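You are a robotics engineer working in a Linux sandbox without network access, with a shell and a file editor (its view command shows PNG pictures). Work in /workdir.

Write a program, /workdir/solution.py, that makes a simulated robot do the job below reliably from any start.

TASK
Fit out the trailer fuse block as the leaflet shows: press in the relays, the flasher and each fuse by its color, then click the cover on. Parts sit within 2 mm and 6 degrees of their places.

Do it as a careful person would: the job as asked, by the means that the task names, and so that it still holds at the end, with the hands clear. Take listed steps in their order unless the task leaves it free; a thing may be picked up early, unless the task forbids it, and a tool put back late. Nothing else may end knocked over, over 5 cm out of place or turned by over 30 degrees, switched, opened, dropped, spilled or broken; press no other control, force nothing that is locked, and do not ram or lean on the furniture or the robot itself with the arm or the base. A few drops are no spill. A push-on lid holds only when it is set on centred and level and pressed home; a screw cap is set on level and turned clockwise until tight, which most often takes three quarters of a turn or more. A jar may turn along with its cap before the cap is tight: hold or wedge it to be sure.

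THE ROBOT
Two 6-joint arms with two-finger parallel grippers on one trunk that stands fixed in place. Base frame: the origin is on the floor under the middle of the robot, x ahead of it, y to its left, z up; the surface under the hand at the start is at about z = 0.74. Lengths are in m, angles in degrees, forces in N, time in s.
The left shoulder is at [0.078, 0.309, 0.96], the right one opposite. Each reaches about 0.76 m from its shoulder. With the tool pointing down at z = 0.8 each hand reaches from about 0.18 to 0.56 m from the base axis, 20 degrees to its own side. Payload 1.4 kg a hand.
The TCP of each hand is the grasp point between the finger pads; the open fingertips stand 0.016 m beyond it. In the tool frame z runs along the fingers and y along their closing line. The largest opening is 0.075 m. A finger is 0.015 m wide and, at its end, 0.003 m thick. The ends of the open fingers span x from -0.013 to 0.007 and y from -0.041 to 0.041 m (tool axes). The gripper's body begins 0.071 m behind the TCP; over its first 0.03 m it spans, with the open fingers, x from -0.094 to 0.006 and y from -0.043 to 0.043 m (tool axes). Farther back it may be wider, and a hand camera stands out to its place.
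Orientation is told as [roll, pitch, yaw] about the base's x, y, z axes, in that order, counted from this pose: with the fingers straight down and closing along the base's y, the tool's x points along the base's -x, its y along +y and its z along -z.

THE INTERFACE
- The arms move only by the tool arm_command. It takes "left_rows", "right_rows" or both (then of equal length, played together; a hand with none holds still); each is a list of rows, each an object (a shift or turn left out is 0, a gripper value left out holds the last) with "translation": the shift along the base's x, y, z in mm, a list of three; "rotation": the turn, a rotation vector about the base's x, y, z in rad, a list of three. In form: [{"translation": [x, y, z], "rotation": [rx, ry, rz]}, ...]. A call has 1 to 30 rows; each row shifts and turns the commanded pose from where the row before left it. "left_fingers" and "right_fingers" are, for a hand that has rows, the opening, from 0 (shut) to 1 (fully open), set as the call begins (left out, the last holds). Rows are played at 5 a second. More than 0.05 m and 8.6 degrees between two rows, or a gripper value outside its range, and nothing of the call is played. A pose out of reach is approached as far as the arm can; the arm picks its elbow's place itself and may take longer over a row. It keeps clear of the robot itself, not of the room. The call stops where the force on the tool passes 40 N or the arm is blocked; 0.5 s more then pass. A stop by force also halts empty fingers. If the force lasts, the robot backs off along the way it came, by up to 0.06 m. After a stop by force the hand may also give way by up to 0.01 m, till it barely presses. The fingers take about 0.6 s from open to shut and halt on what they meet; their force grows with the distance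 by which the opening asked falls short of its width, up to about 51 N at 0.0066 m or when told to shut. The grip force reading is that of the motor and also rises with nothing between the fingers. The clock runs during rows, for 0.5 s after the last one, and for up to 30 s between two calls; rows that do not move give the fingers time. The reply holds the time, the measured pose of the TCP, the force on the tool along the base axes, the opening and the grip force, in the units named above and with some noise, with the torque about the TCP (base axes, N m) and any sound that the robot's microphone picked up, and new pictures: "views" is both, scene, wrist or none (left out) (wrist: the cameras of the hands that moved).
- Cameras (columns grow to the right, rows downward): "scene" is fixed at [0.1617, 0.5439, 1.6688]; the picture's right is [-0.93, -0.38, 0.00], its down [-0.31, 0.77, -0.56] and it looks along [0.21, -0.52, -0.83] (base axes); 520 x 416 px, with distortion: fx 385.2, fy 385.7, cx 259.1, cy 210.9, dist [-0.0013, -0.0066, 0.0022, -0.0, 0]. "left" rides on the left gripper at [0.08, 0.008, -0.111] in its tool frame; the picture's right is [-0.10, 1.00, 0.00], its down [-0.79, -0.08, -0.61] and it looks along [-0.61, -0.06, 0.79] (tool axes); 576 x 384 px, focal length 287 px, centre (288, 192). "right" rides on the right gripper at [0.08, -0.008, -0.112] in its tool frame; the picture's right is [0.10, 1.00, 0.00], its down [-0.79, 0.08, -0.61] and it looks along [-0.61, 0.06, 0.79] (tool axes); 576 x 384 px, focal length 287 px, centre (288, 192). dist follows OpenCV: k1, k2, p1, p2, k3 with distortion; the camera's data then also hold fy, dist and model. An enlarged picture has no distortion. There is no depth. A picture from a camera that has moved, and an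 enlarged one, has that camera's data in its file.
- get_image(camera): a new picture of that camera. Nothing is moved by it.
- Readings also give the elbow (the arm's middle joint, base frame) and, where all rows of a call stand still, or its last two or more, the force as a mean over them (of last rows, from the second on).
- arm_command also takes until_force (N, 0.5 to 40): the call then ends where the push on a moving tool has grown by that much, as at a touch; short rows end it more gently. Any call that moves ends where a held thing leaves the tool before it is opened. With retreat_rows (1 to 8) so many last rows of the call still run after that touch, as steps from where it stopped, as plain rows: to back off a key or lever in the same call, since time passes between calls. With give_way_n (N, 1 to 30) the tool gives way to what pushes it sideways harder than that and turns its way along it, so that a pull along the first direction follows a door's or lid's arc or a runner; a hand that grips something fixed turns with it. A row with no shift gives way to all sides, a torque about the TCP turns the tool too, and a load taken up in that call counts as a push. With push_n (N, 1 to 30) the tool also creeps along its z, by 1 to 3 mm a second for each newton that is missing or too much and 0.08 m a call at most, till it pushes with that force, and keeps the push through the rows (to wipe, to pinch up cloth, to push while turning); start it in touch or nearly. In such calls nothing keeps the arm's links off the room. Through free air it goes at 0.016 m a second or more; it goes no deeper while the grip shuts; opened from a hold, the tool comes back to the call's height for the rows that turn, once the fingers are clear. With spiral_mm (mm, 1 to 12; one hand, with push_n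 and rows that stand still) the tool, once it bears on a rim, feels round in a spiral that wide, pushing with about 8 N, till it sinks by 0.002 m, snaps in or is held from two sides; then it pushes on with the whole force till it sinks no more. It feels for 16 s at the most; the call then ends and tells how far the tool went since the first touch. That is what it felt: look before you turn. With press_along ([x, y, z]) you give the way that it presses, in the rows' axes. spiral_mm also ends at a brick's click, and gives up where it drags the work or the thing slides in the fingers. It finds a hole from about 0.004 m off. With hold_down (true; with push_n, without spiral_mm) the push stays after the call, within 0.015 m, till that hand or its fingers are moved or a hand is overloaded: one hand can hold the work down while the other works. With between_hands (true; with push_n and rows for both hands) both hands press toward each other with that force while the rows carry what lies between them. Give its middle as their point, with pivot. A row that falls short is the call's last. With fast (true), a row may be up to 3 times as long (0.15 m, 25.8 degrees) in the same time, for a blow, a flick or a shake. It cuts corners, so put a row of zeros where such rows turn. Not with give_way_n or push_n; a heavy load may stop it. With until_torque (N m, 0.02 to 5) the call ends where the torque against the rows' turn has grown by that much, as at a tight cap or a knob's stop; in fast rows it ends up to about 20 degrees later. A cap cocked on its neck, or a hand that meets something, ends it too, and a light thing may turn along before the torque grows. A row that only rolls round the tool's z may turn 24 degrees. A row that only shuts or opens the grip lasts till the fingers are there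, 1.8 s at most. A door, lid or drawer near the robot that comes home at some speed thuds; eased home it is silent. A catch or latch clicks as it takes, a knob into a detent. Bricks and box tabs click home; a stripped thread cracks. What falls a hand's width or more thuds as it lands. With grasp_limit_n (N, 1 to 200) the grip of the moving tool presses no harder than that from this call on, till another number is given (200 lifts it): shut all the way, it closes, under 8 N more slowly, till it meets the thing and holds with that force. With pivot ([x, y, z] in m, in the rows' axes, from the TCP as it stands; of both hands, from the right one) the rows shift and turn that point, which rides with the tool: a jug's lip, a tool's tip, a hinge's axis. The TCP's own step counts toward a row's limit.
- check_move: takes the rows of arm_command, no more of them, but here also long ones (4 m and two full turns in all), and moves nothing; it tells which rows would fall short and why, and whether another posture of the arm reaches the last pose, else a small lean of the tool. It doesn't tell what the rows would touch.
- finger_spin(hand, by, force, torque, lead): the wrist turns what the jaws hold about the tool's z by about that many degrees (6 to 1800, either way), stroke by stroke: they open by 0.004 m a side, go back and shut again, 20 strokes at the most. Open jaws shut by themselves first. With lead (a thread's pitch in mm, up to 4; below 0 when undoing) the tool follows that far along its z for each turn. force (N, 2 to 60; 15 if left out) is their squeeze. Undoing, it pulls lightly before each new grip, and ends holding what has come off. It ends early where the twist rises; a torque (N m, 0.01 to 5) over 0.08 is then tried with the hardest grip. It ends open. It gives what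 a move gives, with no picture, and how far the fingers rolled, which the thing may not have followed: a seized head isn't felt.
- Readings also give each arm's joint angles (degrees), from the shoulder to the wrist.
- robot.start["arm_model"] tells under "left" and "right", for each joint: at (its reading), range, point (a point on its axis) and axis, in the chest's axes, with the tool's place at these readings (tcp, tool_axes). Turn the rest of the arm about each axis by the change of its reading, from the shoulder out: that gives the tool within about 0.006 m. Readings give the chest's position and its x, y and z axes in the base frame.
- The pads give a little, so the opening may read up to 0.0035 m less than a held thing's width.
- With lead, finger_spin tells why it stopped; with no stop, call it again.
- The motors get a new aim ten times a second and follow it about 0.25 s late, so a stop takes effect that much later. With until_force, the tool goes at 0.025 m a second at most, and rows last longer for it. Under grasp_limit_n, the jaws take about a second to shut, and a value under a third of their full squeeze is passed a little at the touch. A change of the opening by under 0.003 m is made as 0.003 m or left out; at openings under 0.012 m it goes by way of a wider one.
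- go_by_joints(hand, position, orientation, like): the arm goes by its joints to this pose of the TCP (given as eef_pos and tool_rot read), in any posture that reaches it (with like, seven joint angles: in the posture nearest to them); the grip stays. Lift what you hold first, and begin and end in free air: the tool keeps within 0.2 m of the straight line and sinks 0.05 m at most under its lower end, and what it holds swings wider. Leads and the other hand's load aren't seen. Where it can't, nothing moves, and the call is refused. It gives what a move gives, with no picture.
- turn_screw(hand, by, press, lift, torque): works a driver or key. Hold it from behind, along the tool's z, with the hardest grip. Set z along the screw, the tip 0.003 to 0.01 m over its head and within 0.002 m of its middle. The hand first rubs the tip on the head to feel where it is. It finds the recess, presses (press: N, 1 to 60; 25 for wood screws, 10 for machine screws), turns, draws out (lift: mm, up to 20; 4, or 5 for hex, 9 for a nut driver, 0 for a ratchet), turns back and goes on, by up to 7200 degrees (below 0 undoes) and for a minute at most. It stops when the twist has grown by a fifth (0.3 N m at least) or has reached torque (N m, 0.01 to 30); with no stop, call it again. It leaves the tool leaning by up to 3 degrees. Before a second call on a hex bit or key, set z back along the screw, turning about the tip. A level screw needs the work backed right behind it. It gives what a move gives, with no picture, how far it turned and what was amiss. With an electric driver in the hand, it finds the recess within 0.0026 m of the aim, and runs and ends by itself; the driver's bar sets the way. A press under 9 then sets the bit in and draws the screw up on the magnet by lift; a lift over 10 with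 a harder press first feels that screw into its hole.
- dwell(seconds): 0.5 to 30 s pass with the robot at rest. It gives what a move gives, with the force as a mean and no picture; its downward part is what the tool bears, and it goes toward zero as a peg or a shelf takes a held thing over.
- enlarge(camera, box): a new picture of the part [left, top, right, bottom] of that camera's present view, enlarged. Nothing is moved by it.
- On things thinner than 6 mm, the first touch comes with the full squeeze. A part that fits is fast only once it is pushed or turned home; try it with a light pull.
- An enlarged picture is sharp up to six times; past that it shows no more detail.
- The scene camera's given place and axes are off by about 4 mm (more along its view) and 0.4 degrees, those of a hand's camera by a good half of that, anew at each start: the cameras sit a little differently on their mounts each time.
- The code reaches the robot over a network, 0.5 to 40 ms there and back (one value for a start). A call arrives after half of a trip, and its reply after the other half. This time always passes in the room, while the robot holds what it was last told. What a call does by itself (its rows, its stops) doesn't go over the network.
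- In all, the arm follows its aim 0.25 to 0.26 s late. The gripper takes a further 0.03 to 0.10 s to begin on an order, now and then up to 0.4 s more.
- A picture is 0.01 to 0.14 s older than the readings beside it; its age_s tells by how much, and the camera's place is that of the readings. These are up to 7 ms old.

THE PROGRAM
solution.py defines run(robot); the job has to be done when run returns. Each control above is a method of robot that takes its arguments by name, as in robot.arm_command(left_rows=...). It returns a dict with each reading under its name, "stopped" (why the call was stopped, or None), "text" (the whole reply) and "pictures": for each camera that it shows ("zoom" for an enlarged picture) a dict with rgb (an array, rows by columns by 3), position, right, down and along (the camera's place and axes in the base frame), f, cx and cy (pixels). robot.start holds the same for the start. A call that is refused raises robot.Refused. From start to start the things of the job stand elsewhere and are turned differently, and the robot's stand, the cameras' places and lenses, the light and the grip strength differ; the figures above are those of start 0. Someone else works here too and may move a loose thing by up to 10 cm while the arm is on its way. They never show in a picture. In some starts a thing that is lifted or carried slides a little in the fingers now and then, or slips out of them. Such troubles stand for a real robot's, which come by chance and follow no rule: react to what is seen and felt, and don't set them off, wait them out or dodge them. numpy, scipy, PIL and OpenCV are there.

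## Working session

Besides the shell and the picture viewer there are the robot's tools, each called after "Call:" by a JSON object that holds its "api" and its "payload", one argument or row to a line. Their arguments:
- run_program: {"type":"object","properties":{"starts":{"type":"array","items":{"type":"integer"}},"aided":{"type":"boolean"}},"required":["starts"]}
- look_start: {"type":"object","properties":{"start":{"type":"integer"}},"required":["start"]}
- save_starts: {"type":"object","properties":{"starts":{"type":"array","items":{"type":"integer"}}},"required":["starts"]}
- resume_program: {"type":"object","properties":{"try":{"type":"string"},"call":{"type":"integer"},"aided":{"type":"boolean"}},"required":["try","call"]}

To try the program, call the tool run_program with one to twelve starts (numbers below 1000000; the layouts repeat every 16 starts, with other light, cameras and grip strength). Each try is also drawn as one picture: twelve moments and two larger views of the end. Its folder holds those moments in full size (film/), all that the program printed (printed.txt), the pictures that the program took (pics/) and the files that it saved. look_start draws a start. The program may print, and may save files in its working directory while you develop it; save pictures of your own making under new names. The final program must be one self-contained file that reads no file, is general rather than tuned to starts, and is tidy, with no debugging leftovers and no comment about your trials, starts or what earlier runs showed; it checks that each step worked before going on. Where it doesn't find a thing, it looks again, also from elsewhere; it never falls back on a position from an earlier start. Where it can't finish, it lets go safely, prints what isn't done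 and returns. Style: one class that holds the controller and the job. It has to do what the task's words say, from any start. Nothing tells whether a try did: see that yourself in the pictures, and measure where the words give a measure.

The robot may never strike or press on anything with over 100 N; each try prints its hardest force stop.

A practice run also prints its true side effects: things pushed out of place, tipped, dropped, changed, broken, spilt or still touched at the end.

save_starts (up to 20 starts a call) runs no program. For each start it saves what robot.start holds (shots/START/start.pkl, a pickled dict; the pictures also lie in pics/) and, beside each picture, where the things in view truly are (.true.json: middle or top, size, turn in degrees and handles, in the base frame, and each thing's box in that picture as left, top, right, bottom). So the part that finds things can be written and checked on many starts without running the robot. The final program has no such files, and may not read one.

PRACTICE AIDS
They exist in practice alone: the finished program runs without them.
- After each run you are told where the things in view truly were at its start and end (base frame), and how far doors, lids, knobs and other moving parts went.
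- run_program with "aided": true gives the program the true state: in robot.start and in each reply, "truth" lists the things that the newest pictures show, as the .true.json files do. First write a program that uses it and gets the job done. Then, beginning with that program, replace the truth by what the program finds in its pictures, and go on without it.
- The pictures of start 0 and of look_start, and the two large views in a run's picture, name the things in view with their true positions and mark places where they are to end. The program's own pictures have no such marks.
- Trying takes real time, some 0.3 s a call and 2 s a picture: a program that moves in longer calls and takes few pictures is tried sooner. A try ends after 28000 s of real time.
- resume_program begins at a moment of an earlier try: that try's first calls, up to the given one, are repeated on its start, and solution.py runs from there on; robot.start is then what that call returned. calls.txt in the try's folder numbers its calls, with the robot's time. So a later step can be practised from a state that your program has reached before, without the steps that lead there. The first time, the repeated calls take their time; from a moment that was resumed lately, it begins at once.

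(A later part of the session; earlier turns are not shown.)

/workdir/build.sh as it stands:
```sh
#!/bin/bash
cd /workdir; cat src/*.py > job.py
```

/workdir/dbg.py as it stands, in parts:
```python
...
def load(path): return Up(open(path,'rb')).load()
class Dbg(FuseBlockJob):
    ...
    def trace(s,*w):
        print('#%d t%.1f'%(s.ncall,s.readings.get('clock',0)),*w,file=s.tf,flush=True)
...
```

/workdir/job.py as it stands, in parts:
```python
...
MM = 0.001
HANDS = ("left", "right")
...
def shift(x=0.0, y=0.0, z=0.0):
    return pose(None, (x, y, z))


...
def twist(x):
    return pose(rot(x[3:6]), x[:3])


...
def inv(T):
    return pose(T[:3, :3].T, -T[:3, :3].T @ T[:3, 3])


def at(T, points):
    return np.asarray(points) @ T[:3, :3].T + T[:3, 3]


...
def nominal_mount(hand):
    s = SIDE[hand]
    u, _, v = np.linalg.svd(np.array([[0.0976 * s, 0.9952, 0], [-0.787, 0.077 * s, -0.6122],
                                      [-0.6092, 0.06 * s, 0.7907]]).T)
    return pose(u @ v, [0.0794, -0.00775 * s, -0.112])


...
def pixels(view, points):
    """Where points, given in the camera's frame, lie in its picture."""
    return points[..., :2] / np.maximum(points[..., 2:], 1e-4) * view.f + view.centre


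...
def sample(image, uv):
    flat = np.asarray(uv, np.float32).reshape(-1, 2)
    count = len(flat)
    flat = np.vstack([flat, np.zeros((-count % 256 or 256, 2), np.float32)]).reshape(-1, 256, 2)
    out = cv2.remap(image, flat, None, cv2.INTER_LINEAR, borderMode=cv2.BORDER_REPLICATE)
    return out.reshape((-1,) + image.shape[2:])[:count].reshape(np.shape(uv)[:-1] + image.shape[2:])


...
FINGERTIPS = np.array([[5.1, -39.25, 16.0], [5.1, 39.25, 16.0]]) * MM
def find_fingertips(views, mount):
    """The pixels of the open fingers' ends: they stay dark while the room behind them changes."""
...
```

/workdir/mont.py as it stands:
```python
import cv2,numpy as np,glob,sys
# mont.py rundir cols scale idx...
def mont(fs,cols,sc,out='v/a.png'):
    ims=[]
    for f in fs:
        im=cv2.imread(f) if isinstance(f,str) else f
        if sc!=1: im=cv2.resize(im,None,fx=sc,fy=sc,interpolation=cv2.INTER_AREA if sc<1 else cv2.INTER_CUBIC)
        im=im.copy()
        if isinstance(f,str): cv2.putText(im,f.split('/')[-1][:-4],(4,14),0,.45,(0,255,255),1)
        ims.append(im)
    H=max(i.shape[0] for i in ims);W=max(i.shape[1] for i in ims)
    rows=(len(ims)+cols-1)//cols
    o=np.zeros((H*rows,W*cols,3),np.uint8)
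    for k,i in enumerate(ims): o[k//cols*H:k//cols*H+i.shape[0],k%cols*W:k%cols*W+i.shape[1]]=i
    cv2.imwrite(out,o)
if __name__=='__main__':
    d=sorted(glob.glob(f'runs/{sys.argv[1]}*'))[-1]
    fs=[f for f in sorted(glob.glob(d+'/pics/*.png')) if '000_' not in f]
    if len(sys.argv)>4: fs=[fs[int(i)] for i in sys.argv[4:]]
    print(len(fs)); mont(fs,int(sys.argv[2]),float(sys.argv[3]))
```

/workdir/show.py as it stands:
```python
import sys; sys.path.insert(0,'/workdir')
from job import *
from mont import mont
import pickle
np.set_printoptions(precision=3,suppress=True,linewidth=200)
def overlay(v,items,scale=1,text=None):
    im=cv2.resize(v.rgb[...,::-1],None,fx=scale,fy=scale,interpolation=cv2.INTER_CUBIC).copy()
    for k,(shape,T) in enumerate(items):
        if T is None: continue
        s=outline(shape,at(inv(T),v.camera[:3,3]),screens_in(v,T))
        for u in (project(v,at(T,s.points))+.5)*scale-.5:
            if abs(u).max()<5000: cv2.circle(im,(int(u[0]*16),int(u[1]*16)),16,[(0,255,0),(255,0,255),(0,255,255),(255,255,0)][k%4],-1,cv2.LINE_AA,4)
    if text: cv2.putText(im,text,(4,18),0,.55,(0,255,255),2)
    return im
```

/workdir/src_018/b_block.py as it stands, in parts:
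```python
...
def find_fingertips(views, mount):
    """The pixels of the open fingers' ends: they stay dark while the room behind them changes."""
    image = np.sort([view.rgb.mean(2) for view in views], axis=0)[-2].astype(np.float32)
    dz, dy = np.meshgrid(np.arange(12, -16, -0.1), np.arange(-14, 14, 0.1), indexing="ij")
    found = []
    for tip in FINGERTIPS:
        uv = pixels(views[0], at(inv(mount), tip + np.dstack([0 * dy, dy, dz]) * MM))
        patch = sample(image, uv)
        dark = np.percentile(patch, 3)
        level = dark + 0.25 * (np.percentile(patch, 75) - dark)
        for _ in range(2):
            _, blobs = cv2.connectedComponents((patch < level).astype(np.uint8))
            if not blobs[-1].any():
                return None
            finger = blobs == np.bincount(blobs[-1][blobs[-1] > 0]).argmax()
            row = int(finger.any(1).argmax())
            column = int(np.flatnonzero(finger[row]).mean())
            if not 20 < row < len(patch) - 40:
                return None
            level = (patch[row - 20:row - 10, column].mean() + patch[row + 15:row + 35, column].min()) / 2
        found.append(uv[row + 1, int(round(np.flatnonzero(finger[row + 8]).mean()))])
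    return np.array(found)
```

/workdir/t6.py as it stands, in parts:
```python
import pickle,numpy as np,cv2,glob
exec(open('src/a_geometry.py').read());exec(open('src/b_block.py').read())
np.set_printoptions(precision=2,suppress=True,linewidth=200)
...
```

Call:
{"api": "run_program", "payload": {
  "starts": [64,65,67,68],
  "aided": true
}}

```text
start 64: the program ran to its end; ended at 570 s after 451 calls; force stops 0; side effects: none; picture: runs/022_start64/film.png
truly, at the start (base frame, m): maxi fuse middle [0.415, -0.009, 0.763], turned -90.0 degrees; maxi fuse middle [0.48, 0.136, 0.744], turned -150.0 degrees; maxi fuse middle [0.337, -0.203, 0.744], turned 54.0 degrees; maxi fuse middle [0.366, -0.085, 0.744], turned -177.0 degrees; maxi fuse middle [0.356, 0.002, 0.744], turned -105.0 degrees; maxi fuse middle [0.415, -0.047, 0.763], turned -90.0 degrees; cube relay middle [0.573, 0.213, 0.754], turned -8.0 degrees; cube relay middle [0.535, 0.035, 0.765], turned -90.0 degrees; flasher can middle [0.621, -0.041, 0.755], turned -15.0 degrees; fuse cover middle [0.516, -0.555, 0.776], turned 70.0 degrees
truly, at the end (base frame, m): maxi fuse middle [0.415, -0.009, 0.763], turned -90.0 degrees; maxi fuse middle [0.48, 0.136, 0.744], turned -150.0 degrees; maxi fuse middle [0.337, -0.203, 0.744], turned 54.0 degrees; maxi fuse middle [0.366, -0.085, 0.744], turned -177.0 degrees; maxi fuse middle [0.356, 0.002, 0.744], turned -105.0 degrees; maxi fuse middle [0.415, -0.047, 0.763], turned -90.0 degrees; cube relay middle [0.361, 0.168, 0.759], turned -30.0 degrees; cube relay middle [0.575, -0.165, 0.784], turned -90.0 degrees; flasher can middle [0.621, -0.041, 0.755], turned -15.0 degrees; fuse cover middle [0.516, -0.555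, 0.776], turned 70.0 degrees
left relay: the block's marks aren't seen
right relay: the grasp missed
right relay: the grasp missed
right relay: the grasp missed
right relay: the grasp missed
right relay: the grasp missed
right relay: the grasp missed
right relay: the grasp missed
right relay: the grasp missed
right relay: the grasp missed
right relay: it isn't where it was seen
right relay: the grasp missed
right relay: the grasp missed
right relay: the grasp missed
right relay: the grasp missed
right relay: the grasp missed
right relay: the grasp missed
right relay: the grasp missed
Stopped: the right relay could not be fitted.
Not fitted: right relay, flasher, red fuse, green fuse, yellow fuse, purple fuse, blue fuse, orange fuse, cover.
real 734 s

start 65: the program ran to its end; ended at 1078 s after 1181 calls; force stops 0; side effects: none; picture: runs/022_start65/film.png
truly, at the start (base frame, m): maxi fuse middle [0.302, 0.05, 0.744], turned -1.0 degrees; maxi fuse middle [0.301, 0.257, 0.744], turned 139.0 degrees; maxi fuse middle [0.365, 0.015, 0.763], turned -90.0 degrees; maxi fuse middle [0.285, 0.099, 0.744], turned -92.0 degrees; maxi fuse middle [0.316, 0.175, 0.744], turned -117.0 degrees; maxi fuse middle [0.311, -0.094, 0.744], turned -51.0 degrees; cube relay middle [0.529, 0.234, 0.754], turned 81.0 degrees; cube relay middle [0.415, 0.151, 0.754], turned 93.0 degrees; flasher can middle [0.389, -0.244, 0.755], turned -121.0 degrees; fuse cover middle [0.438, -0.386, 0.776], turned 10.0 degrees; fuse leaflet middle [0.703, 0.113, 0.873], turned -99.0 degrees
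truly, at the end (base frame, m): maxi fuse middle [0.477, -0.045, 0.781], turned 90.0 degrees; maxi fuse middle [0.477, -0.079, 0.781], turned 90.0 degrees; maxi fuse middle [0.477, -0.113, 0.781], turned -90.0 degrees; maxi fuse middle [0.477, -0.147, 0.781], turned 90.0 degrees; maxi fuse middle [0.477, -0.181, 0.781], turned -90.0 degrees; maxi fuse middle [0.477, -0.215, 0.781], turned 90.0 degrees; cube relay middle [0.525, -0.065, 0.784], turned -91.0 degrees; cube relay middle [0.525, -0.195, 0.784], turned -90.0 degrees; flasher can middle [0.525, -0.13, 0.786], turned -88.0 degrees; fuse cover middle [0.305, -0.13, 0.776], turned 60.0 degrees
right relay: no grasp reaches it
right relay: the right hand couldn't take it
flasher: the grasp missed
blue fuse: the grasp missed
blue fuse: the right hand couldn't take it
orange fuse: it stands proud of its seat
orange fuse: the block's marks aren't seen
orange fuse: the block's marks aren't seen
orange fuse: the block's marks aren't seen
orange fuse: the block's marks aren't seen
orange fuse: the block's marks aren't seen
orange fuse: the block's marks aren't seen
orange fuse: the block's marks aren't seen
orange fuse: the block's marks aren't seen
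orange fuse: the block's marks aren't seen
orange fuse: the block's marks aren't seen
orange fuse: the block's marks aren't seen
orange fuse: the block's marks aren't seen
orange fuse: the block's marks aren't seen
orange fuse: the block's marks aren't seen
orange fuse: the block's marks aren't seen
orange fuse: the block's marks aren't seen
orange fuse: the block's marks aren't seen
orange fuse: the block's marks aren't seen
orange fuse: the block's marks aren't seen
cover: the block's marks aren't seen
cover: the block's marks aren't seen
cover: the block's marks aren't seen
cover: the block's marks aren't seen
cover: the block's marks aren't seen
cover: the block's marks aren't seen
cover: the block's marks aren't seen
cover: the block's marks aren't seen
cover: the block's marks aren't seen
cover: the block's marks aren't seen
cover: the block's marks aren't seen
cover: the block's marks aren't seen
cover: the block's marks aren't seen
cover: the block's marks aren't seen
cover: the block's marks aren't seen
cover: the block's marks aren't seen
cover: the block's marks aren't seen
cover: the block's marks aren't seen
cover: the block's marks aren't seen
cover: the block's marks aren't seen
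cover: the block's marks aren't seen
cover: the block's marks aren't seen
cover: the block's marks aren't seen
Stopped: the cover could not be fitted.
Not fitted: cover.
real 1776 s

start 67: the program ran to its end; ended at 976 s after 954 calls; force stops 0; side effects: none; picture: runs/022_start67/film.png
truly, at the start (base frame, m): maxi fuse middle [0.382, -0.115, 0.744], turned -8.0 degrees; maxi fuse middle [0.257, 0.098, 0.744], turned 33.0 degrees; maxi fuse middle [0.254, -0.113, 0.744], turned -154.0 degrees; maxi fuse middle [0.315, -0.021, 0.763], turned -90.0 degrees; maxi fuse middle [0.235, -0.041, 0.744], turned -65.0 degrees; maxi fuse middle [0.289, -0.264, 0.744], turned -60.0 degrees; cube relay middle [0.37, 0.074, 0.754], turned -163.0 degrees; cube relay middle [0.383, 0.012, 0.754], turned 22.0 degrees; flasher can middle [0.479, -0.034, 0.755], turned -22.0 degrees; fuse cover middle [0.364, -0.535, 0.776], turned 104.0 degrees; fuse leaflet middle [0.665, -0.033, 0.873], turned -96.0 degrees
truly, at the end (base frame, m): maxi fuse middle [0.427, -0.195, 0.781], turned 90.0 degrees; maxi fuse middle [0.427, -0.229, 0.781], turned 90.0 degrees; maxi fuse middle [0.427, -0.263, 0.781], turned 90.0 degrees; maxi fuse middle [0.369, 0.111, 0.755], turned -29.0 degrees; maxi fuse middle [0.427, -0.331, 0.781], turned 90.0 degrees; maxi fuse middle [0.427, -0.365, 0.781], turned 90.0 degrees; cube relay middle [0.475, -0.215, 0.784], turned -90.0 degrees; cube relay middle [0.475, -0.345, 0.784], turned -90.0 degrees; flasher can middle [0.475, -0.28, 0.786], turned 88.0 degrees; fuse cover middle [0.364, -0.535, 0.776], turned 104.0 degrees
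flasher: the block's marks aren't seen
yellow fuse: the block's marks aren't seen
orange fuse: the block's marks aren't seen
orange fuse: the block's marks aren't seen
orange fuse: the block's marks aren't seen
orange fuse: the block's marks aren't seen
orange fuse: the block's marks aren't seen
orange fuse: the block's marks aren't seen
orange fuse: the block's marks aren't seen
orange fuse: the block's marks aren't seen
orange fuse: the block's marks aren't seen
orange fuse: the block's marks aren't seen
orange fuse: the block's marks aren't seen
orange fuse: the block's marks aren't seen
orange fuse: the block's marks aren't seen
orange fuse: the block's marks aren't seen
orange fuse: the block's marks aren't seen
orange fuse: the block's marks aren't seen
orange fuse: the block's marks aren't seen
orange fuse: the block's marks aren't seen
orange fuse: the block's marks aren't seen
orange fuse: the block's marks aren't seen
orange fuse: the block's marks aren't seen
orange fuse: the block's marks aren't seen
orange fuse: the block's marks aren't seen
Stopped: the orange fuse could not be fitted.
Not fitted: orange fuse, cover.
real 1497 s

start 68: the program ran to its end; ended at 1027 s after 1088 calls; force stops 0; side effects: none; picture: runs/022_start68/film.png
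truly, at the start (base frame, m): maxi fuse middle [0.373, 0.107, 0.744], turned -95.0 degrees; maxi fuse middle [0.238, 0.266, 0.744], turned -180.0 degrees; maxi fuse middle [0.255, 0.054, 0.744], turned -159.0 degrees; maxi fuse middle [0.26, 0.118, 0.744], turned -106.0 degrees; maxi fuse middle [0.373, 0.22, 0.744], turned 110.0 degrees; maxi fuse middle [0.314, -0.063, 0.744], turned -28.0 degrees; cube relay middle [0.547, 0.243, 0.754], turned 91.0 degrees; cube relay middle [0.513, 0.177, 0.754], turned -100.0 degrees; flasher can middle [0.507, 0.09, 0.755], turned 75.0 degrees; fuse cover middle [0.392, -0.409, 0.776], turned -113.0 degrees; fuse leaflet middle [0.681, 0.178, 0.873], turned -89.0 degrees
truly, at the end (base frame, m): maxi fuse middle [0.427, 0.005, 0.781], turned 90.0 degrees; maxi fuse middle [0.427, -0.029, 0.781], turned 90.0 degrees; maxi fuse middle [0.427, -0.063, 0.781], turned 90.0 degrees; maxi fuse middle [0.315, -0.036, 0.744], turned 180.0 degrees; maxi fuse middle [0.427, -0.131, 0.781], turned 90.0 degrees; maxi fuse middle [0.427, -0.165, 0.781], turned 90.0 degrees; cube relay middle [0.475, -0.145, 0.784], turned -89.0 degrees; cube relay middle [0.475, -0.015, 0.784], turned -90.0 degrees; flasher can middle [0.475, -0.08, 0.786], turned 90.0 degrees; fuse cover middle [0.392, -0.409, 0.776], turned -113.0 degrees; motor leaflet middle [0.666, -0.3, 0.873], turned 90.0 degrees; fuse leaflet middle [0.681, 0.178, 0.873], turned -89.0 degrees
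orange fuse: the block's marks aren't seen
orange fuse: the block's marks aren't seen
orange fuse: the block's marks aren't seen
orange fuse: the block's marks aren't seen
orange fuse: the block's marks aren't seen
orange fuse: the block's marks aren't seen
orange fuse: the block's marks aren't seen
orange fuse: the block's marks aren't seen
orange fuse: the block's marks aren't seen
orange fuse: the block's marks aren't seen
orange fuse: the block's marks aren't seen
orange fuse: the block's marks aren't seen
orange fuse: the block's marks aren't seen
orange fuse: the block's marks aren't seen
orange fuse: the block's marks aren't seen
orange fuse: the block's marks aren't seen
orange fuse: the block's marks aren't seen
orange fuse: the block's marks aren't seen
orange fuse: the block's marks aren't seen
orange fuse: the block's marks aren't seen
orange fuse: the block's marks aren't seen
orange fuse: the block's marks aren't seen
Stopped: the orange fuse could not be fitted.
Not fitted: orange fuse, cover.
real 1659 s
```

```bash
cd /workdir; cat tv.sh ov.py; grep -n "CHECK\|SETBACK" runs/022_start64/trace.txt | cut -c1-90 | head -8; grep -c "still moving" runs/022*/trace.txt;  grep -v nudge runs/022_start64/trace.txt | awk '/CHECKPOINT left/{f=1} f' | head -40 | cut -c1-170
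```

```text
#!/bin/bash
# tv.sh RUN from to : trace without nudges
awk -v a=${2:-0} -v b=${3:-99999} '{n=substr($1,2)+0} n>=a && n<=b' runs/$1/trace.txt | grep -vE "nudge|calibrated|CHECK" | sed -E 's/np\.float64\(([^)]*)\)/\1/g; s/  +/ /g; s/, /,/g' | cut -c1-${4:-170}
# ov.py RUN cols scale [who,who] [from to]
from dbg import *
from show import overlay,mont
import glob
d=glob.glob(f'runs/{sys.argv[1]}')[0]; V=load(d+'/views.pkl'); who=sys.argv[4].split(',') if len(sys.argv)>4 and sys.argv[4]!='all' else None
lo,hi=map(int,sys.argv[5:7]) if len(sys.argv)>6 else (0,9999)
ims=[]
for v in V:
    if (who and v.who not in who) or not lo<=v.call<=hi: continue
    f=getattr(v,'fit',None)
    ims.append(overlay(v,[(v.shape,f.pose)] if f else [],1,'%d %s %s %s'%(v.call,v.hand[0],v.who,'%.2f'%f.rating if f else '')))
print(len(ims)); mont(ims,int(sys.argv[2]),float(sys.argv[3]))
28:#42 t59.6 CHECKPOINT cal
66:#100 t148.8 CHECKPOINT bench
116:#139 t182.4 SETBACK left relay the block's marks aren't seen
117:#139 t182.4 CHECKPOINT left
136:#151 t194.0 SETBACK right relay the grasp missed
155:#163 t205.1 SETBACK right relay the grasp missed
174:#175 t215.9 SETBACK right relay the grasp missed
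193:#187 t227.8 SETBACK right relay the grasp missed
runs/022_start64/trace.txt:0
runs/022_start65/trace.txt:0
runs/022_start67/trace.txt:0
runs/022_start68/trace.txt:0
#139 t182.4 CHECKPOINT left
#139 t182.4 plan right relay 6.8 left 197 [270. -70.  -6.   7.   0.] 0.042
#139 t182.4 travel left [0.572 0.217 0.808] ways 1 rows 2 spare 0.002 0.009 True
#141 t185.3 sight right relay left (np.float64(0.6), [-1.9, 5.8, -2.5, 1.2, -0.2, -1.1])
#141 t185.3   fresh (np.float64(0.6), [-1.9, 5.7, -2.3, 1.4, -0.2, -1.3])
#143 t187.3 sight right relay left (np.float64(0.64), [-0.4, 0.0, -0.5, -0.0, 0.0, 0.1])
#144 t188.3 approach left 0.016 [-0.6  0.9  0.7]
#145 t189.0 approach left 0.008 [-0.8  0.3  2.2]
#146 t189.8 approach left 0.004 [1.3 0.9 2.3]
#147 t190.5 approach left 0 [1.1 1.2 4.6]
#148 t191.2 approach left 0 [1.1 1.2 4.6]
#149 t192.0 approach left 0 [1.1 1.2 4.6]
#151 t194.0 SETBACK right relay the grasp missed
#151 t194.0 plan right relay 7.8 left 197 [270. -70.  -6.   7.   0.] 0.042
#151 t194.0 travel left [0.574 0.214 0.808] ways 1 rows 1 spare 0.007 -0.001 True
#153 t196.2 sight right relay left (np.float64(0.59), [-0.1, 4.6, -0.1, 1.0, 0.0, -1.0])
#153 t196.2   fresh (np.float64(0.58), [-0.0, 4.5, 0.0, 1.1, 0.0, -1.2])
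#155 t198.5 sight right relay left (np.float64(0.62), [0.1, 1.6, 0.4, 0.1, -0.1, 0.1])
#156 t199.3 approach left 0.016 [-1.6 -1.2  0. ]
#157 t200.1 approach left 0.008 [1.4 0.6 2.8]
#158 t200.8 approach left 0.004 [1.6 0.3 1.1]
#159 t201.5 approach left 0 [ 1.6 -0.2  4.9]
#160 t202.3 approach left 0 [ 1.8 -0.2  5. ]
#161 t203.0 approach left 0 [ 1.9 -0.2  5. ]
#163 t205.1 SETBACK right relay the grasp missed
#163 t205.1 plan right relay 8.8 left 197 [270. -70.  -6.   7.   0.] 0.042
#163 t205.1 travel left [0.574 0.214 0.808] ways 1 rows 1 spare 0.006 -0.001 True
#165 t207.1 sight right relay left (np.float64(0.58), [-0.0, 4.1, -0.5, 1.0, -0.0, -1.2])
#165 t207.1   fresh (np.float64(0.57), [-0.0, 4.0, -0.4, 1.1, -0.1, -1.3])
#167 t209.2 sight right relay left (np.float64(0.62), [0.3, 2.0, 0.2, 0.1, -0.0, 0.1])
#168 t210.1 approach left 0.016 [ 0.6 -0.7  1.1]
#169 t210.9 approach left 0.008 [-2.   1.6 -1.7]
#170 t211.7 approach left 0.004 [ 0.7 -0.1  1. ]
#171 t212.4 approach left 0 [ 0.7 -0.2  4.9]
#172 t213.1 approach left 0 [ 1.  -0.2  5.1]
#173 t213.8 approach left 0 [ 1.  -0.2  5.1]
#175 t215.9 SETBACK right relay the grasp missed
#175 t215.9 plan right relay 9.2 left 199 [270. -70.  -6.   7.   8.] 0.042
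#175 t215.9 travel left [0.574 0.212 0.808] ways 1 rows 1 spare 0.004 0.001 True
#177 t218.5 sight right relay left (np.float64(0.63), [2.4, 5.2, -0.3, 0.9, -0.3, -0.7])
```

```bash
cd /workdir; awk '{n=substr($1,2)+0} n>=144 && n<=149' runs/022_start64/trace.txt | cut -c1-190; python3 ov.py 022_start64 4 .6 all 128 152; grep -c . runs/022_start64/calls.txt; sed -n 140,143p runs/022_start64/calls.txt
```

```text
#144 t188.3   nudge left [-0.07  0.42  0.5  -0.94 -0.    0.1 ] left [ 0.02  0.38 -0.59  0.29 -0.24 -0.15] lag [-0.48  1.48  0.51 -0.66  0.7   0.55]
#144 t188.3 approach left 0.016 [-0.6  0.9  0.7]
#145 t189.0   nudge left [ 0.02  1.08 -0.05 -0.95 -0.24 -0.15] left [ 0.04  0.3  -0.03 -0.38  0.08  0.02] lag [-0.46  1.59  0.53 -1.19 -0.65 -0.68]
#145 t189.0 approach left 0.008 [-0.8  0.3  2.2]
#146 t189.8   nudge left [ 0.04  0.66  0.21 -0.99  0.08  0.02] left [ 0.11  0.22  0.07 -0.01  0.03  0.28] lag [-0.39  1.66  0.87 -1.    0.84 -0.42]
#146 t189.8 approach left 0.004 [1.3 0.9 2.3]
#147 t190.5   nudge left [ 0.11  0.59  0.29 -0.6   0.03  0.28] left [ 0.1   0.4   0.29 -0.5  -0.06  0.25] lag [ 0.6   1.94  1.12 -1.5   0.67  0.95]
#147 t190.5 approach left 0 [1.1 1.2 4.6]
#148 t191.2   nudge left [ 0.1   0.4   0.29 -0.5  -0.06  0.25] left [ 0.1   0.4   0.29 -0.5  -0.06  0.25] lag [ 0.6   1.94  1.12 -1.5   0.67  0.95]
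#148 t191.2 approach left 0 [1.1 1.2 4.6]
#149 t192.0   nudge left [ 0.1   0.4   0.29 -0.5  -0.06  0.25] left [ 0.1   0.4   0.29 -0.5  -0.06  0.25] lag [ 0.6   1.94  1.12 -1.5   0.67  0.95]
#149 t192.0 approach left 0 [1.1 1.2 4.6]
5
451
140 185.3 s arm_command
141 185.3 s enlarge
142 187.3 s arm_command
143 187.3 s enlarge
```

View /workdir/v/a.png

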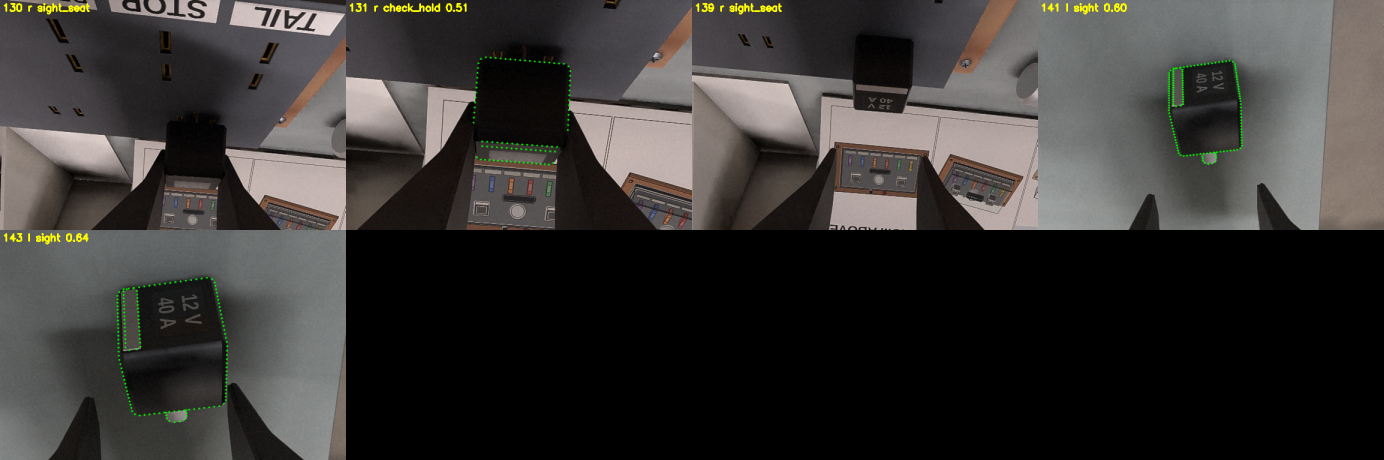

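```bash
cd /workdir; grep calibrated runs/022_start64/trace.txt | tail -1 | cut -c1-330;  ./tv.sh 022_start64 100 139 130 | grep -v "pins\|push"; ./tv.sh 022_start64 175 460 100 | grep -B1 -E "plan|shut|staging|SETBACK" | grep -vE "^--|SETBACK|travel"| awk '/plan/{printf "\n%s %s %s %s %s %s %s %s %s %s %s", $1,$6,$7,$8,$9,$10,$11,$12,$13,$14,$15; next} {printf " | %s %s %s %s %s %s", $3,$5,$6,$7,$8,$9}'
```

```text
#42 t59.6 calibrated [ 0.5497 -0.2347  0.7766  0.3455] rms 1.94 [0.2  0.   0.   0.11 0.07 0.1 ] (array([ 0. , -1.9, -0.4,  1.6,  1.3,  1.7]), array([-2.8,  6.1,  7.4, -6.7,  0.7, 18.9])) (array([-0.2, -1. ,  0.1,  0.6, -2. ,  1.2]), array([ 2.8, -6.1,  5.6,  0.7,  2.8,  1.8]))
#100 t148.8 identify flasher right [ 0.622 -0.032 0.758] (0.77,[622.0,-33.9,756.8,16.4,-110.8,101.7])
#100 t148.8 plan left relay 0.7 right 8 [ 0. 40. 0. 10. 0.] 0.042
#100 t148.8 travel right [0.526 0.036 0.824] ways 1 rows 5 spare 0.008 0.022 True
#102 t153.3 sight left relay right (0.87,[-1.1,-3.3,4.5,0.8,-0.7,0.5])
#102 t153.3 fresh (0.85,[-1.0,-3.3,4.4,0.8,-0.7,0.5])
#104 t156.3 sight left relay right (0.82,[-0.1,0.7,0.4,0.0,-0.3,0.0])
#105 t157.1 approach right 0.016 [-4.4 -3.3 -8.2]
#106 t157.9 approach right 0.008 [-1.6 -2.6 -2.6]
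#107 t158.6 approach right 0.004 [-0.2 -1.5 1.9]
#108 t159.3 approach right 0 [0.2 1.4 3.8]
#109 t160.1 approach right 0 [0. 1.9 2.8]
#110 t160.8 approach right 0 [0.4 1.7 3. ]
#111 t161.9 shut right 0.0269 off [2.2,-1.7,1.9,0.3,0.3,-0.1]
#114 t164.0 hold right (0.71,[1.2,-0.0,17.0,0.4,0.4,-0.5]) (0.72,[1.2,0.0,17.0,0.4,0.4,-0.5])
#114 t164.0 seating [0.1] [0.042]
#114 t164.0 travel right [ 0.565 -0.17 0.849] ways 1 rows 6 spare 0.004 0.006 True
#116 t166.6 seat 1 55 55 56 [0.8,1.0,1.2,0.3,0.1,0.1]
#117 t166.6 hold right (0.69,[1.1,0.0,17.2,0.4,0.6,-0.5]) (0.7,[1.2,0.0,17.1,0.5,0.6,-0.6])
#121 t169.3 seat 1 75 75 80 [0.0,-0.1,-1.8,-0.1,0.1,-0.2]
#124 t170.8 seat 1 86 86 87 [0.7,-0.3,0.6,-0.0,-0.1,0.0]
#130 t175.0 seat 1 96 64 119 [-2.2,1.7,-2.9,0.0,0.6,0.3]
#131 t175.0 hold right (0.51,[1.2,0.0,17.3,0.2,1.2,-0.5]) (0.55,[1.9,0.0,15.4,108.7,-0.2,143.0])
#131 t175.0 entered? [ 0.7 0.4 -5.6]
#133 t177.2 ['heard: snap']
#139 t182.4 SETBACK left relay the block's marks aren't seen
#139 t182.4 plan right relay 6.8 left 197 [270. -70. -6. 7. 0.] 0.042
#139 t182.4 travel left [0.572 0.217 0.808] ways 1 rows 2 spare 0.002 0.009 True

#175 9.2 left 199 [270. -70. -6. 7. 8.] 0.042  | approach 0 [-0.8 -0.8 7.9] 
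#187 9.8 left 197 [270. -70. -6. 7. 0.] 0.042  | approach 0 [ 6. -1.2 5.6]
#201 10.2 left 199 [270. -70. -6. 7. 8.] 0.042  | approach 0 [ 0.9 -0.4 8.1]
#213 10.8 left 197 [270. -70. -6. 7. 0.] 0.042  | approach 0 [-3.5 1.7 3.8] 
#227 11.0 left 200 [270. -62. -6. 7. 0.] 0.042  | approach 0 [-0.8 -1.5 3.1]  | shut 0.0273 off [1.0,1.5,3.0,-0.5,-0.1,-0.1]   | meeting False     | staging [357.2,155.9,753.6,-90.0,-0.0,-0.0]     | lower -0.0063    
#258 4.3 left 191 [270. -90. -6. 7. 0.] 0.042  | fresh     
#260 4.5 left 194 [270. -80. -6. 7. 0.] 0.042  | sight relay left (0.02,[3.6,-0.5,0.7,0.6,1.2,-1.3])  
#266 4.6 left 188 [ 270. -100. -6. 7. 0.] 0.042 | fresh     
#268 8.9 left 135 [180. -90. -6. 7. 0.] 0.042  | sight relay left (0.03,[0.3,-3.1,0.2,1.2,0.6,0.5])  
#274 9.0 left 132 [ 180. -100. -6. 7. 0.] 0.042 | fresh     
#276 3.6 left 79 [ 90. -90. -6. 7. 0.] 0.042 | fresh     
#278 6.5 left 215 [270. 115. 6. 7. 0.] 0.042  | identify relay left [0.371 0.192 0.758]
#283 7.0 left 218 [270. 125. 6. 7. 0.] 0.042  | approach 0 [ 2.5 -2.3 2.6] | shut 0.0269 off [3.1,2.7,1.0,-0.2,0.2,0.3]   | meeting False     | staging [357.2,182.5,753.6,90.0,0.0,0.0]     | lower -0.0043    
#311 3.9 left 76 [ 90. -100. -6. 7. 0.] 0.042 | fresh     
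#314 3.9 left 79 [ 90. -90. -6. 7. 0.] 0.042 | fresh     
#316 4.2 left 76 [ 90. -100. -6. 7. 0.] 0.042 | approach 0 [ 1.5 -0.1 8.3]
#328 4.3 left 73 [ 90. -110. -6. 7. 0.] 0.042 | approach 0 [-0.3 -1.6 9.9] 
#340 4.3 left 82 [ 90. -80. -6. 7. 0.] 0.042 | approach 0 [ 1.9 -1.2 5.5]
#353 4.4 left 79 [ 90. -90. -6. 7. 0.] 0.042 | approach 0 [-0.5 -0.1 6.3] 
#365 5.1 left 76 [ 90. -100. -6. 7. 0.] 0.042 | approach 0 [5. 1.2 7.9] 
#379 5.3 left 73 [ 90. -110. -6. 7. 0.] 0.042 | sight relay left (0.18,[4.3,-2.2,6.1,0.6,4.2,0.7])  
#385 5.3 left 82 [ 90. -80. -6. 7. 0.] 0.042 | fresh     
#387 9.4 left 132 [ 180. -100. -6. 7. 0.] 0.042 | sight relay left (-0.05,[1.1,-6.4,1.6,-2.5,1.0,0.6])  
#393 9.7 left 129 [ 180. -110. -6. 7. 0.] 0.042 | fresh     
#395 11.0 right 145 [180. -62. -6. 7. -8.] 0.042  | approach 0 [1.1 0.2 0.5]  | shut 0.0276 off [0.1,1.2,0.3,-0.1,-0.1,-0.1]   | seating [0.]     | staging [419.4,-177.2,753.6,69.3,69.3,-69.3]     | lower 0.0    
#425 2.2 right 10 [ 0. 55. 0. 10. 0.] 0.042 | approach 0 [ 0.1 -0.5 -0.3] | shut 0.0269 off [0.6,-0.1,0.0,-0.0,0.0,0.0]  
```

```bash
cd /workdir; for s in 65 67 68; do grep calibrated runs/022_start$s/trace.txt | tail -1 | cut -c40-330| sed 's/array//g; s/  */ /g'; done; grep calibrated runs/022_start64/trace.txt | tail -8 | cut -c1-230 | sed 's/array//g; s/  */ /g' | cut -c1-175; cat > t30.py <<'E'
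from dbg import *
from show import overlay,mont
import glob
ims=[]
for d in sys.argv[1:]:
  V=load(f'runs/{d}/views.pkl')
  for h in HANDS:
    W=[v for v in V if v.who=='learn_arm' and v.hand==h and v.f<300]
    t=find_fingertips(W,nominal_mount(h)); n=pixels(W[0],at(inv(nominal_mount(h)),FINGERTIPS)); print(d,h,len(W),t is not None and (t-n).round(1).tolist())
    im=np.sort([v.rgb.mean(2) for v in W],axis=0)[-2]; im=np.dstack([np.sqrt(im*255)]*3).astype(np.uint8)
    im=cv2.resize(im,None,fx=2,fy=2)
    for p in (t if t is not None else []): cv2.circle(im,tuple((p*2+.5).astype(int)),3,(255,0,0),-1)
    ims.append(im[280:520,330:830])
mont(ims,2,1)
E
python3 t30.py 022_start64 022_start65
```

```text
0.7768 -0.4284] rms 0.88 [0.17 0. 0. 0.13 0.13 0.14] (([-0.1, -0.9, 0.1, -0.4, -0.7, -3.5]), ([-0.6, 0.4, 1.3, 1.9, -1.4, -0.1])) (([-0.2, -0.8, -0. , 0.4, 1.1, 1.4]), ([ 0.6, -0.4, 4.2, 0.3, 0.6, 0.8]))
0.7768 -0.0563] rms 0.61 [0.16 0. 0. 0.13 0.1 0.09] (([ 0.1, -0.3, -0. , -2.5, 1.7, 1.3]), ([-1.3, -2.3, 2. , -0.9, -0.7, 1.7])) (([-0. , -0.5, 0. , -0.5, 0.5, -0.9]), ([1.3, 2.3, 4. , 0.3, 1.1, 0.4]))
0.7768 -0.0259] rms 0.94 [0.12 0. 0. 0.1 0.07 0.08] (([-0.5, -0.6, 0.1, -0.6, -0.7, 0.6]), ([-1.2, 2.9, 2. , -0.1, 0.5, 1.2])) (([-0.6, -0.8, 0.3, 2.6, -1.2, 1.2]), ([ 1.2, -2.9, 4. , 0.4, -3.3, -3.3]))
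#23 t27.8 calibrated [ 0.5471 -0.2278 0.7768 0.604 ] rms 0.83 [0.19 0. 0. 0.11 0.08 0.11] (([-0., -0., -0., -0., -0., 0.]), ([ 0., -0., -0., -0., -0., -0.])) (([-0. , -1.1, 0.
#27 t38.6 calibrated [ 0.5453 -0.2285 0.7767 0.6103] rms 0.78 [0.19 0. 0. 0.11 0.08 0.11] (([-0.2, -0.2, 0. , -0.1, 1.2, 0.3]), ([ 1.8, 0.6, 3.5, -0.9, 0.8, -1.7])) (([-0. , -
#30 t42.9 calibrated [ 0.5467 -0.2292 0.7768 0.5259] rms 0.80 [0.22 0. 0. 0.12 0.09 0.11] (([-0.1, -0.4, -0. , -0. , 1.6, 0.3]), ([ 0.3, 1.1, 2.9, -3.2, 0.4, 0. ])) (([-0.1, -
#33 t47.2 calibrated [ 0.5473 -0.229 0.7768 0.6338] rms 0.79 [0.2 0. 0. 0.11 0.09 0.1 ] (([ 0. , -0.5, -0. , -0. , 1.8, 0.4]), ([-0.1, 1.2, 2.4, -3.7, 1.1, 1.1])) (([ 0. , -1.
#36 t50.8 calibrated [ 0.5473 -0.229 0.7768 0.6064] rms 0.78 [0.2 0. 0. 0.11 0.09 0.09] (([ 0. , -0.4, 0.1, -0.2, 1.7, 0.4]), ([-0.2, 1.2, 2. , -4. , 1.1, 1.3])) (([-0. , -1.1
#39 t54.5 calibrated [ 0.5475 -0.2292 0.7768 0.6634] rms 0.77 [0.2 0. 0. 0.11 0.09 0.1 ] (([ 0.1, -0.4, 0.1, -0.3, 1.8, 0.4]), ([-0.3, 1.4, 2.1, -3.9, 0.9, 1.9])) (([ 0. , -1.
#42 t59.6 calibrated [ 0.5475 -0.2291 0.7768 0.6182] rms 0.77 [0.19 0. 0. 0.11 0.09 0.1 ] (([ 0. , -0.4, -0.1, -0.2, 1.7, 0.6]), ([-0.3, 1.2, 1.9, -3.6, 1.1, 1.9])) (([ 0. , -
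#42 t59.6 calibrated [ 0.5497 -0.2347 0.7766 0.3455] rms 1.94 [0.2 0. 0. 0.11 0.07 0.1 ] (([ 0. , -1.9, -0.4, 1.6, 1.3, 1.7]), ([-2.8, 6.1, 7.4, -6.7, 0.7, 18.9])) (([-0.2, -1
022_start64 left 7 [[5.8, -1.0], [8.2, -2.6]]
022_start64 right 7 [[-1.9, -5.9], [-0.2, -5.0]]
022_start65 left 7 [[-3.7, 2.4], [-3.9, 2.6]]
022_start65 right 7 [[-2.7, -2.3], [-1.3, -2.3]]
```

View /workdir/v/a.png

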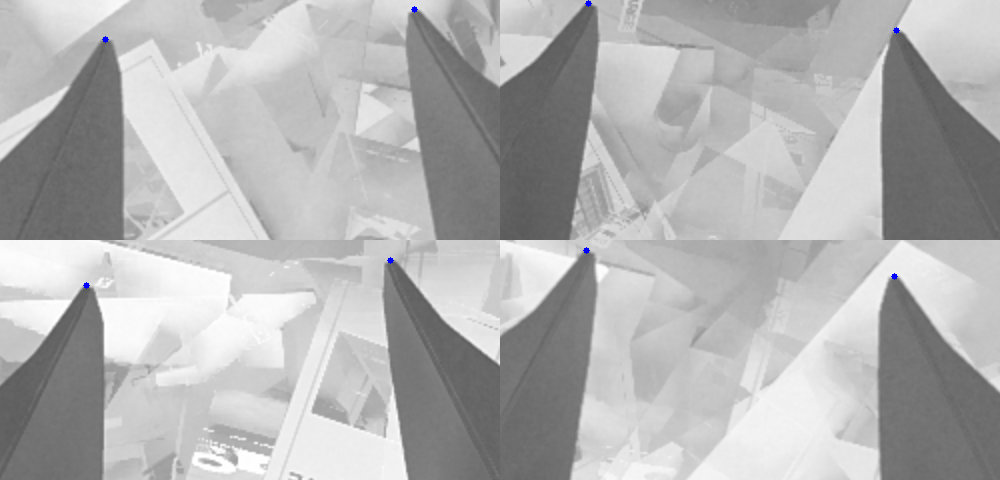

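```bash
cd /workdir; cat > t31.py <<'E'
from dbg import *
from show import overlay,mont
d='runs/022_start64'; S=load(d+'/state_cal.pkl'); V=load(d+'/views.pkl')
for h in HANDS:
    a=S['arms'][h]; W=[v for v in V if v.who=='learn_arm' and v.hand==h and v.f<300]
    print(h,(a.fingertips*W[0].f+W[0].centre-pixels(W[0],at(inv(nominal_mount(h)),FINGERTIPS))).round(1).tolist(),[(v.call,round(v.f)) for v in W])
    for n in(5,6,7):
        t=find_fingertips(W[:n],nominal_mount(h)); print(n,t is not None and (t-pixels(W[0],at(inv(nominal_mount(h)),FINGERTIPS))).round(1).tolist())
E
python3 t31.py
```

```text
left [[5.9, -0.9], [29.0, -10.8]] [(26, 287), (27, 287), (29, 287), (32, 287), (35, 287), (38, 287), (41, 287)]
5 [[5.8, -1.0], [7.9, -2.7]]
6 [[5.8, -1.0], [8.1, -2.8]]
7 [[5.8, -1.0], [8.2, -2.6]]
right [[-1.7, -5.9], [0.5, -5.2]] [(7, 287), (8, 287), (10, 287), (13, 287), (16, 287), (19, 287), (22, 287)]
5 [[-2.0, -6.0], [-0.2, -5.0]]
6 [[-1.9, -5.9], [-0.2, -5.0]]
7 [[-1.9, -5.9], [-0.2, -5.0]]
```

```bash
cd /workdir; cat > t31.py <<'E'
from dbg import *
from show import overlay,mont
import glob
rng=np.random.default_rng(0)
for d in sorted(glob.glob('runs/022_*')+glob.glob('runs/019_*')+glob.glob('runs/018_*')):
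  try: V=load(d+'/views.pkl')
  except Exception as e: continue
  for h in HANDS:
    W=[v for v in V if v.who=='learn_arm' and v.hand==h and v.f<300]
    if len(W)<5: continue
    N=pixels(W[0],at(inv(nominal_mount(h)),FINGERTIPS)); R=[]
    for k in range(12):
        t=find_fingertips(W[:5+k%3],nominal_mount(h)@twist(rng.normal(size=6)*np.r_[[.002]*3,[.004]*3]*(k>2)))
        R.append(np.full(4,99) if t is None else (t-N).ravel())
    R=np.array(R); m=np.median(R,0); print(d[5:],h,m.round(1),'bad',(abs(R-m).max(1)>1.5).sum(),'none',(R[:,0]==99).sum())
E
python3 t31.py
```

```text
018_start48 left [-0.1 -1.5 -0.8 -1.8] bad 0 none 0
018_start48 right [ 1.1 -4.8 -2.  -4.4] bad 0 none 0
018_start49 left [-3.1 -0.8 -2.4 -1. ] bad 0 none 0
018_start49 right [-2.9 -1.7 -0.1 -1.2] bad 0 none 0
018_start50 left [-0.4  1.5  1.2  1. ] bad 0 none 0
018_start50 right [ 0.2 -4.4  4.3 -3.5] bad 1 none 1
018_start51 left [-4.   2.1 -7.3  2.2] bad 0 none 0
018_start51 right [-3.9  3.  -7.9  2.9] bad 0 none 0
019_start52 left [-0.5  0.4  4.1 -0.6] bad 0 none 0
019_start52 right [3.9 4.  2.2 4. ] bad 0 none 0
019_start53 left [-0.8 -3.3  1.2 -3.3] bad 5 none 5
019_start53 right [ 1.5  6.3 -0.1  6.4] bad 1 none 1
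019_start57 left [ 1.3 -1.3  0.8 -0.9] bad 0 none 0
019_start57 right [-3.7 -5.3 -1.9 -4.7] bad 1 none 1
019_start63 left [-2.7  2.6 -2.4  1.8] bad 1 none 0
019_start63 right [-0.7  0.1 -6.9  0.6] bad 0 none 0
022_start64 left [ 5.9 -1.   8.  -2.7] bad 0 none 0
022_start64 right [-1.8 -5.9 -0.3 -5. ] bad 2 none 2
022_start65 left [-3.7  2.4 -3.8  2.5] bad 0 none 0
022_start65 right [-2.4 -2.2 -1.3 -2.3] bad 0 none 0
022_start67 left [2.1 1.1 4.2 0.8] bad 0 none 0
022_start67 right [-0.8 -2.4 -0.7 -2.6] bad 1 none 1
022_start68 left [-0.4 -0.7  0.9 -1.4] bad 0 none 0
022_start68 right [-0.3  8.5 -3.5  8.4] bad 1 none 1
```

```bash
cd /workdir; cat > t32.py <<'E'
from dbg import *
from show import overlay,mont
V=load('runs/022_start64/views.pkl'); h='left'
W=[v for v in V if v.who=='learn_arm' and v.hand==h and v.f<300][1:]
N=pixels(W[0],at(inv(nominal_mount(h)),FINGERTIPS)); M=nominal_mount(h)@shift(-.0036,.0011,.0019)
print(find_fingertips(W,M)-N,find_fingertips(W[:5],M)-N)
image = np.sort([view.rgb.mean(2) for view in W], axis=0)[-2].astype(np.float32)
dz, dy = np.meshgrid(np.arange(12, -16, -0.1), np.arange(-14, 14, 0.1), indexing="ij")
mont([np.dstack([sample(image,pixels(W[0], at(inv(M), tip + np.dstack([0 * dy, dy, dz]) * MM)))]*3).astype(np.uint8) for tip in FINGERTIPS],2,1)
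E
python3 t32.py
```

```text
[[  6.149  -0.876]
 [ 28.969 -10.939]] [[ 6.149 -0.876]
 [ 8.14  -2.587]]
```

View /workdir/v/a.png

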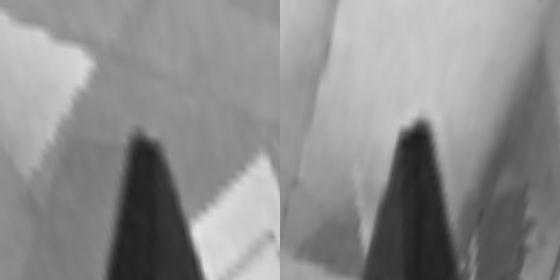

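```bash
cd /workdir; python3 - <<'E'
s=open('src/b_block.py').read()
a=s.index('        level = dark + 0.25'); b=s.index('    return np.array(found)')
s=s[:a]+'''        _, blobs = cv2.connectedComponents((patch < dark + 0.25 * (np.percentile(patch, 75) - dark)).astype(np.uint8))
        if not blobs[-1].any():
            return None
        finger = blobs == np.bincount(blobs[-1][blobs[-1] > 0]).argmax()
        row = int(finger.any(1).argmax())
        if not 20 < row < len(patch) - 40:
            return None
        column = int(np.flatnonzero(finger[row + 5]).mean())
        level = (patch[row - 20:row - 10, column].mean() + patch[row + 15:row + 35, column].min()) / 2
        end = (patch < level) & (abs(dy - dy[0, column]) < 3) & (dz < dz[row - 15, 0])
        row = int(end.any(1).argmax())
        found.append(uv[row + 1, int(round(np.flatnonzero(end[row:row + 9].any(0)).mean()))])
    off = found - pixels(views[0], at(inv(mount), FINGERTIPS))
    return np.array(found) if np.linalg.norm(off[0] - off[1]) < 10 else None
'''+s[b+len('    return np.array(found)\n'):]
s=s.replace("np.arange(12, -16, -0.1), np.arange(-14, 14, 0.1)","np.arange(14, -22, -0.1), np.arange(-14, 14, 0.1)")
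open('src/b_block.py','w').write(s)
E
./build.sh; python3 t31.py | awk '{printf "%s ",$0; if(NR%2==0)print ""}' | sed 's/  */ /g'; python3 - <<'E'
import sys; sys.path.insert(0,'/workdir')
from dbg import *
from show import overlay,mont
ims=[]
for s,key in((65,'orange'),(65,'cover'),(67,'orange'),(68,'orange'),(67,'flasher'),(67,'yellow')):
    L=[l for l in open(f'runs/022_start{s}/trace.txt') if 'SETBACK '+key in l and 'marks' in l]; n=int(L[0].split()[0][1:])
    v=[v for v in load(f'runs/022_start{s}/views.pkl') if v.call==n][0]; ims.append(overlay(v,[],1,f'{s} {n} {key}'))
mont(ims,3,.8)
E
```

```text
018_start48 left [-0.1 -1.5 -0.8 -1.8] bad 1 none 1 018_start48 right [ 1.1 -4.8 -2. -4.4] bad 0 none 0 
018_start49 left [-3.1 -0.8 -2.4 -1. ] bad 0 none 0 018_start49 right [-2.9 -1.7 -0.1 -1. ] bad 0 none 0 
018_start50 left [-0.4 1.5 1.2 1. ] bad 0 none 0 018_start50 right [ 0.2 -4.4 4.3 -3.5] bad 0 none 0 
018_start51 left [-4.1 2.1 -7.3 2.3] bad 0 none 0 018_start51 right [-3.9 3.1 -8. 2.9] bad 0 none 0 
019_start52 left [-0.6 0.4 4.1 -0.6] bad 0 none 0 019_start52 right [3.9 4. 2.3 4. ] bad 0 none 0 
019_start53 left [-0.9 -3.2 1.1 -3.3] bad 1 none 1 019_start53 right [ 1.5 6.3 -0.1 6.4] bad 2 none 2 
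019_start57 left [ 1.3 -1.3 0.8 -0.9] bad 0 none 0 019_start57 right [-3.7 -5.3 -1.9 -4.7] bad 1 none 1 
019_start63 left [-2.7 2.6 -2.4 1.8] bad 0 none 0 019_start63 right [-0.7 0.1 -6.9 0.5] bad 0 none 0 
022_start64 left [ 5.9 -1. 8.1 -2.7] bad 0 none 0 022_start64 right [-1.8 -5.9 -1.9 -6. ] bad 3 none 0 
022_start65 left [-3.8 2.4 -3.7 2.5] bad 0 none 0 022_start65 right [-2.4 -2.2 -1.3 -2.4] bad 0 none 0 
022_start67 left [2.1 1.1 4.2 0.8] bad 0 none 0 022_start67 right [ 4.5 -3. -0.8 -2.6] bad 4 none 0 
022_start68 left [-0.5 -0.8 0.9 -1.4] bad 0 none 0 022_start68 right [-0.3 8.5 -3.5 8.4] bad 0 none 0 
```

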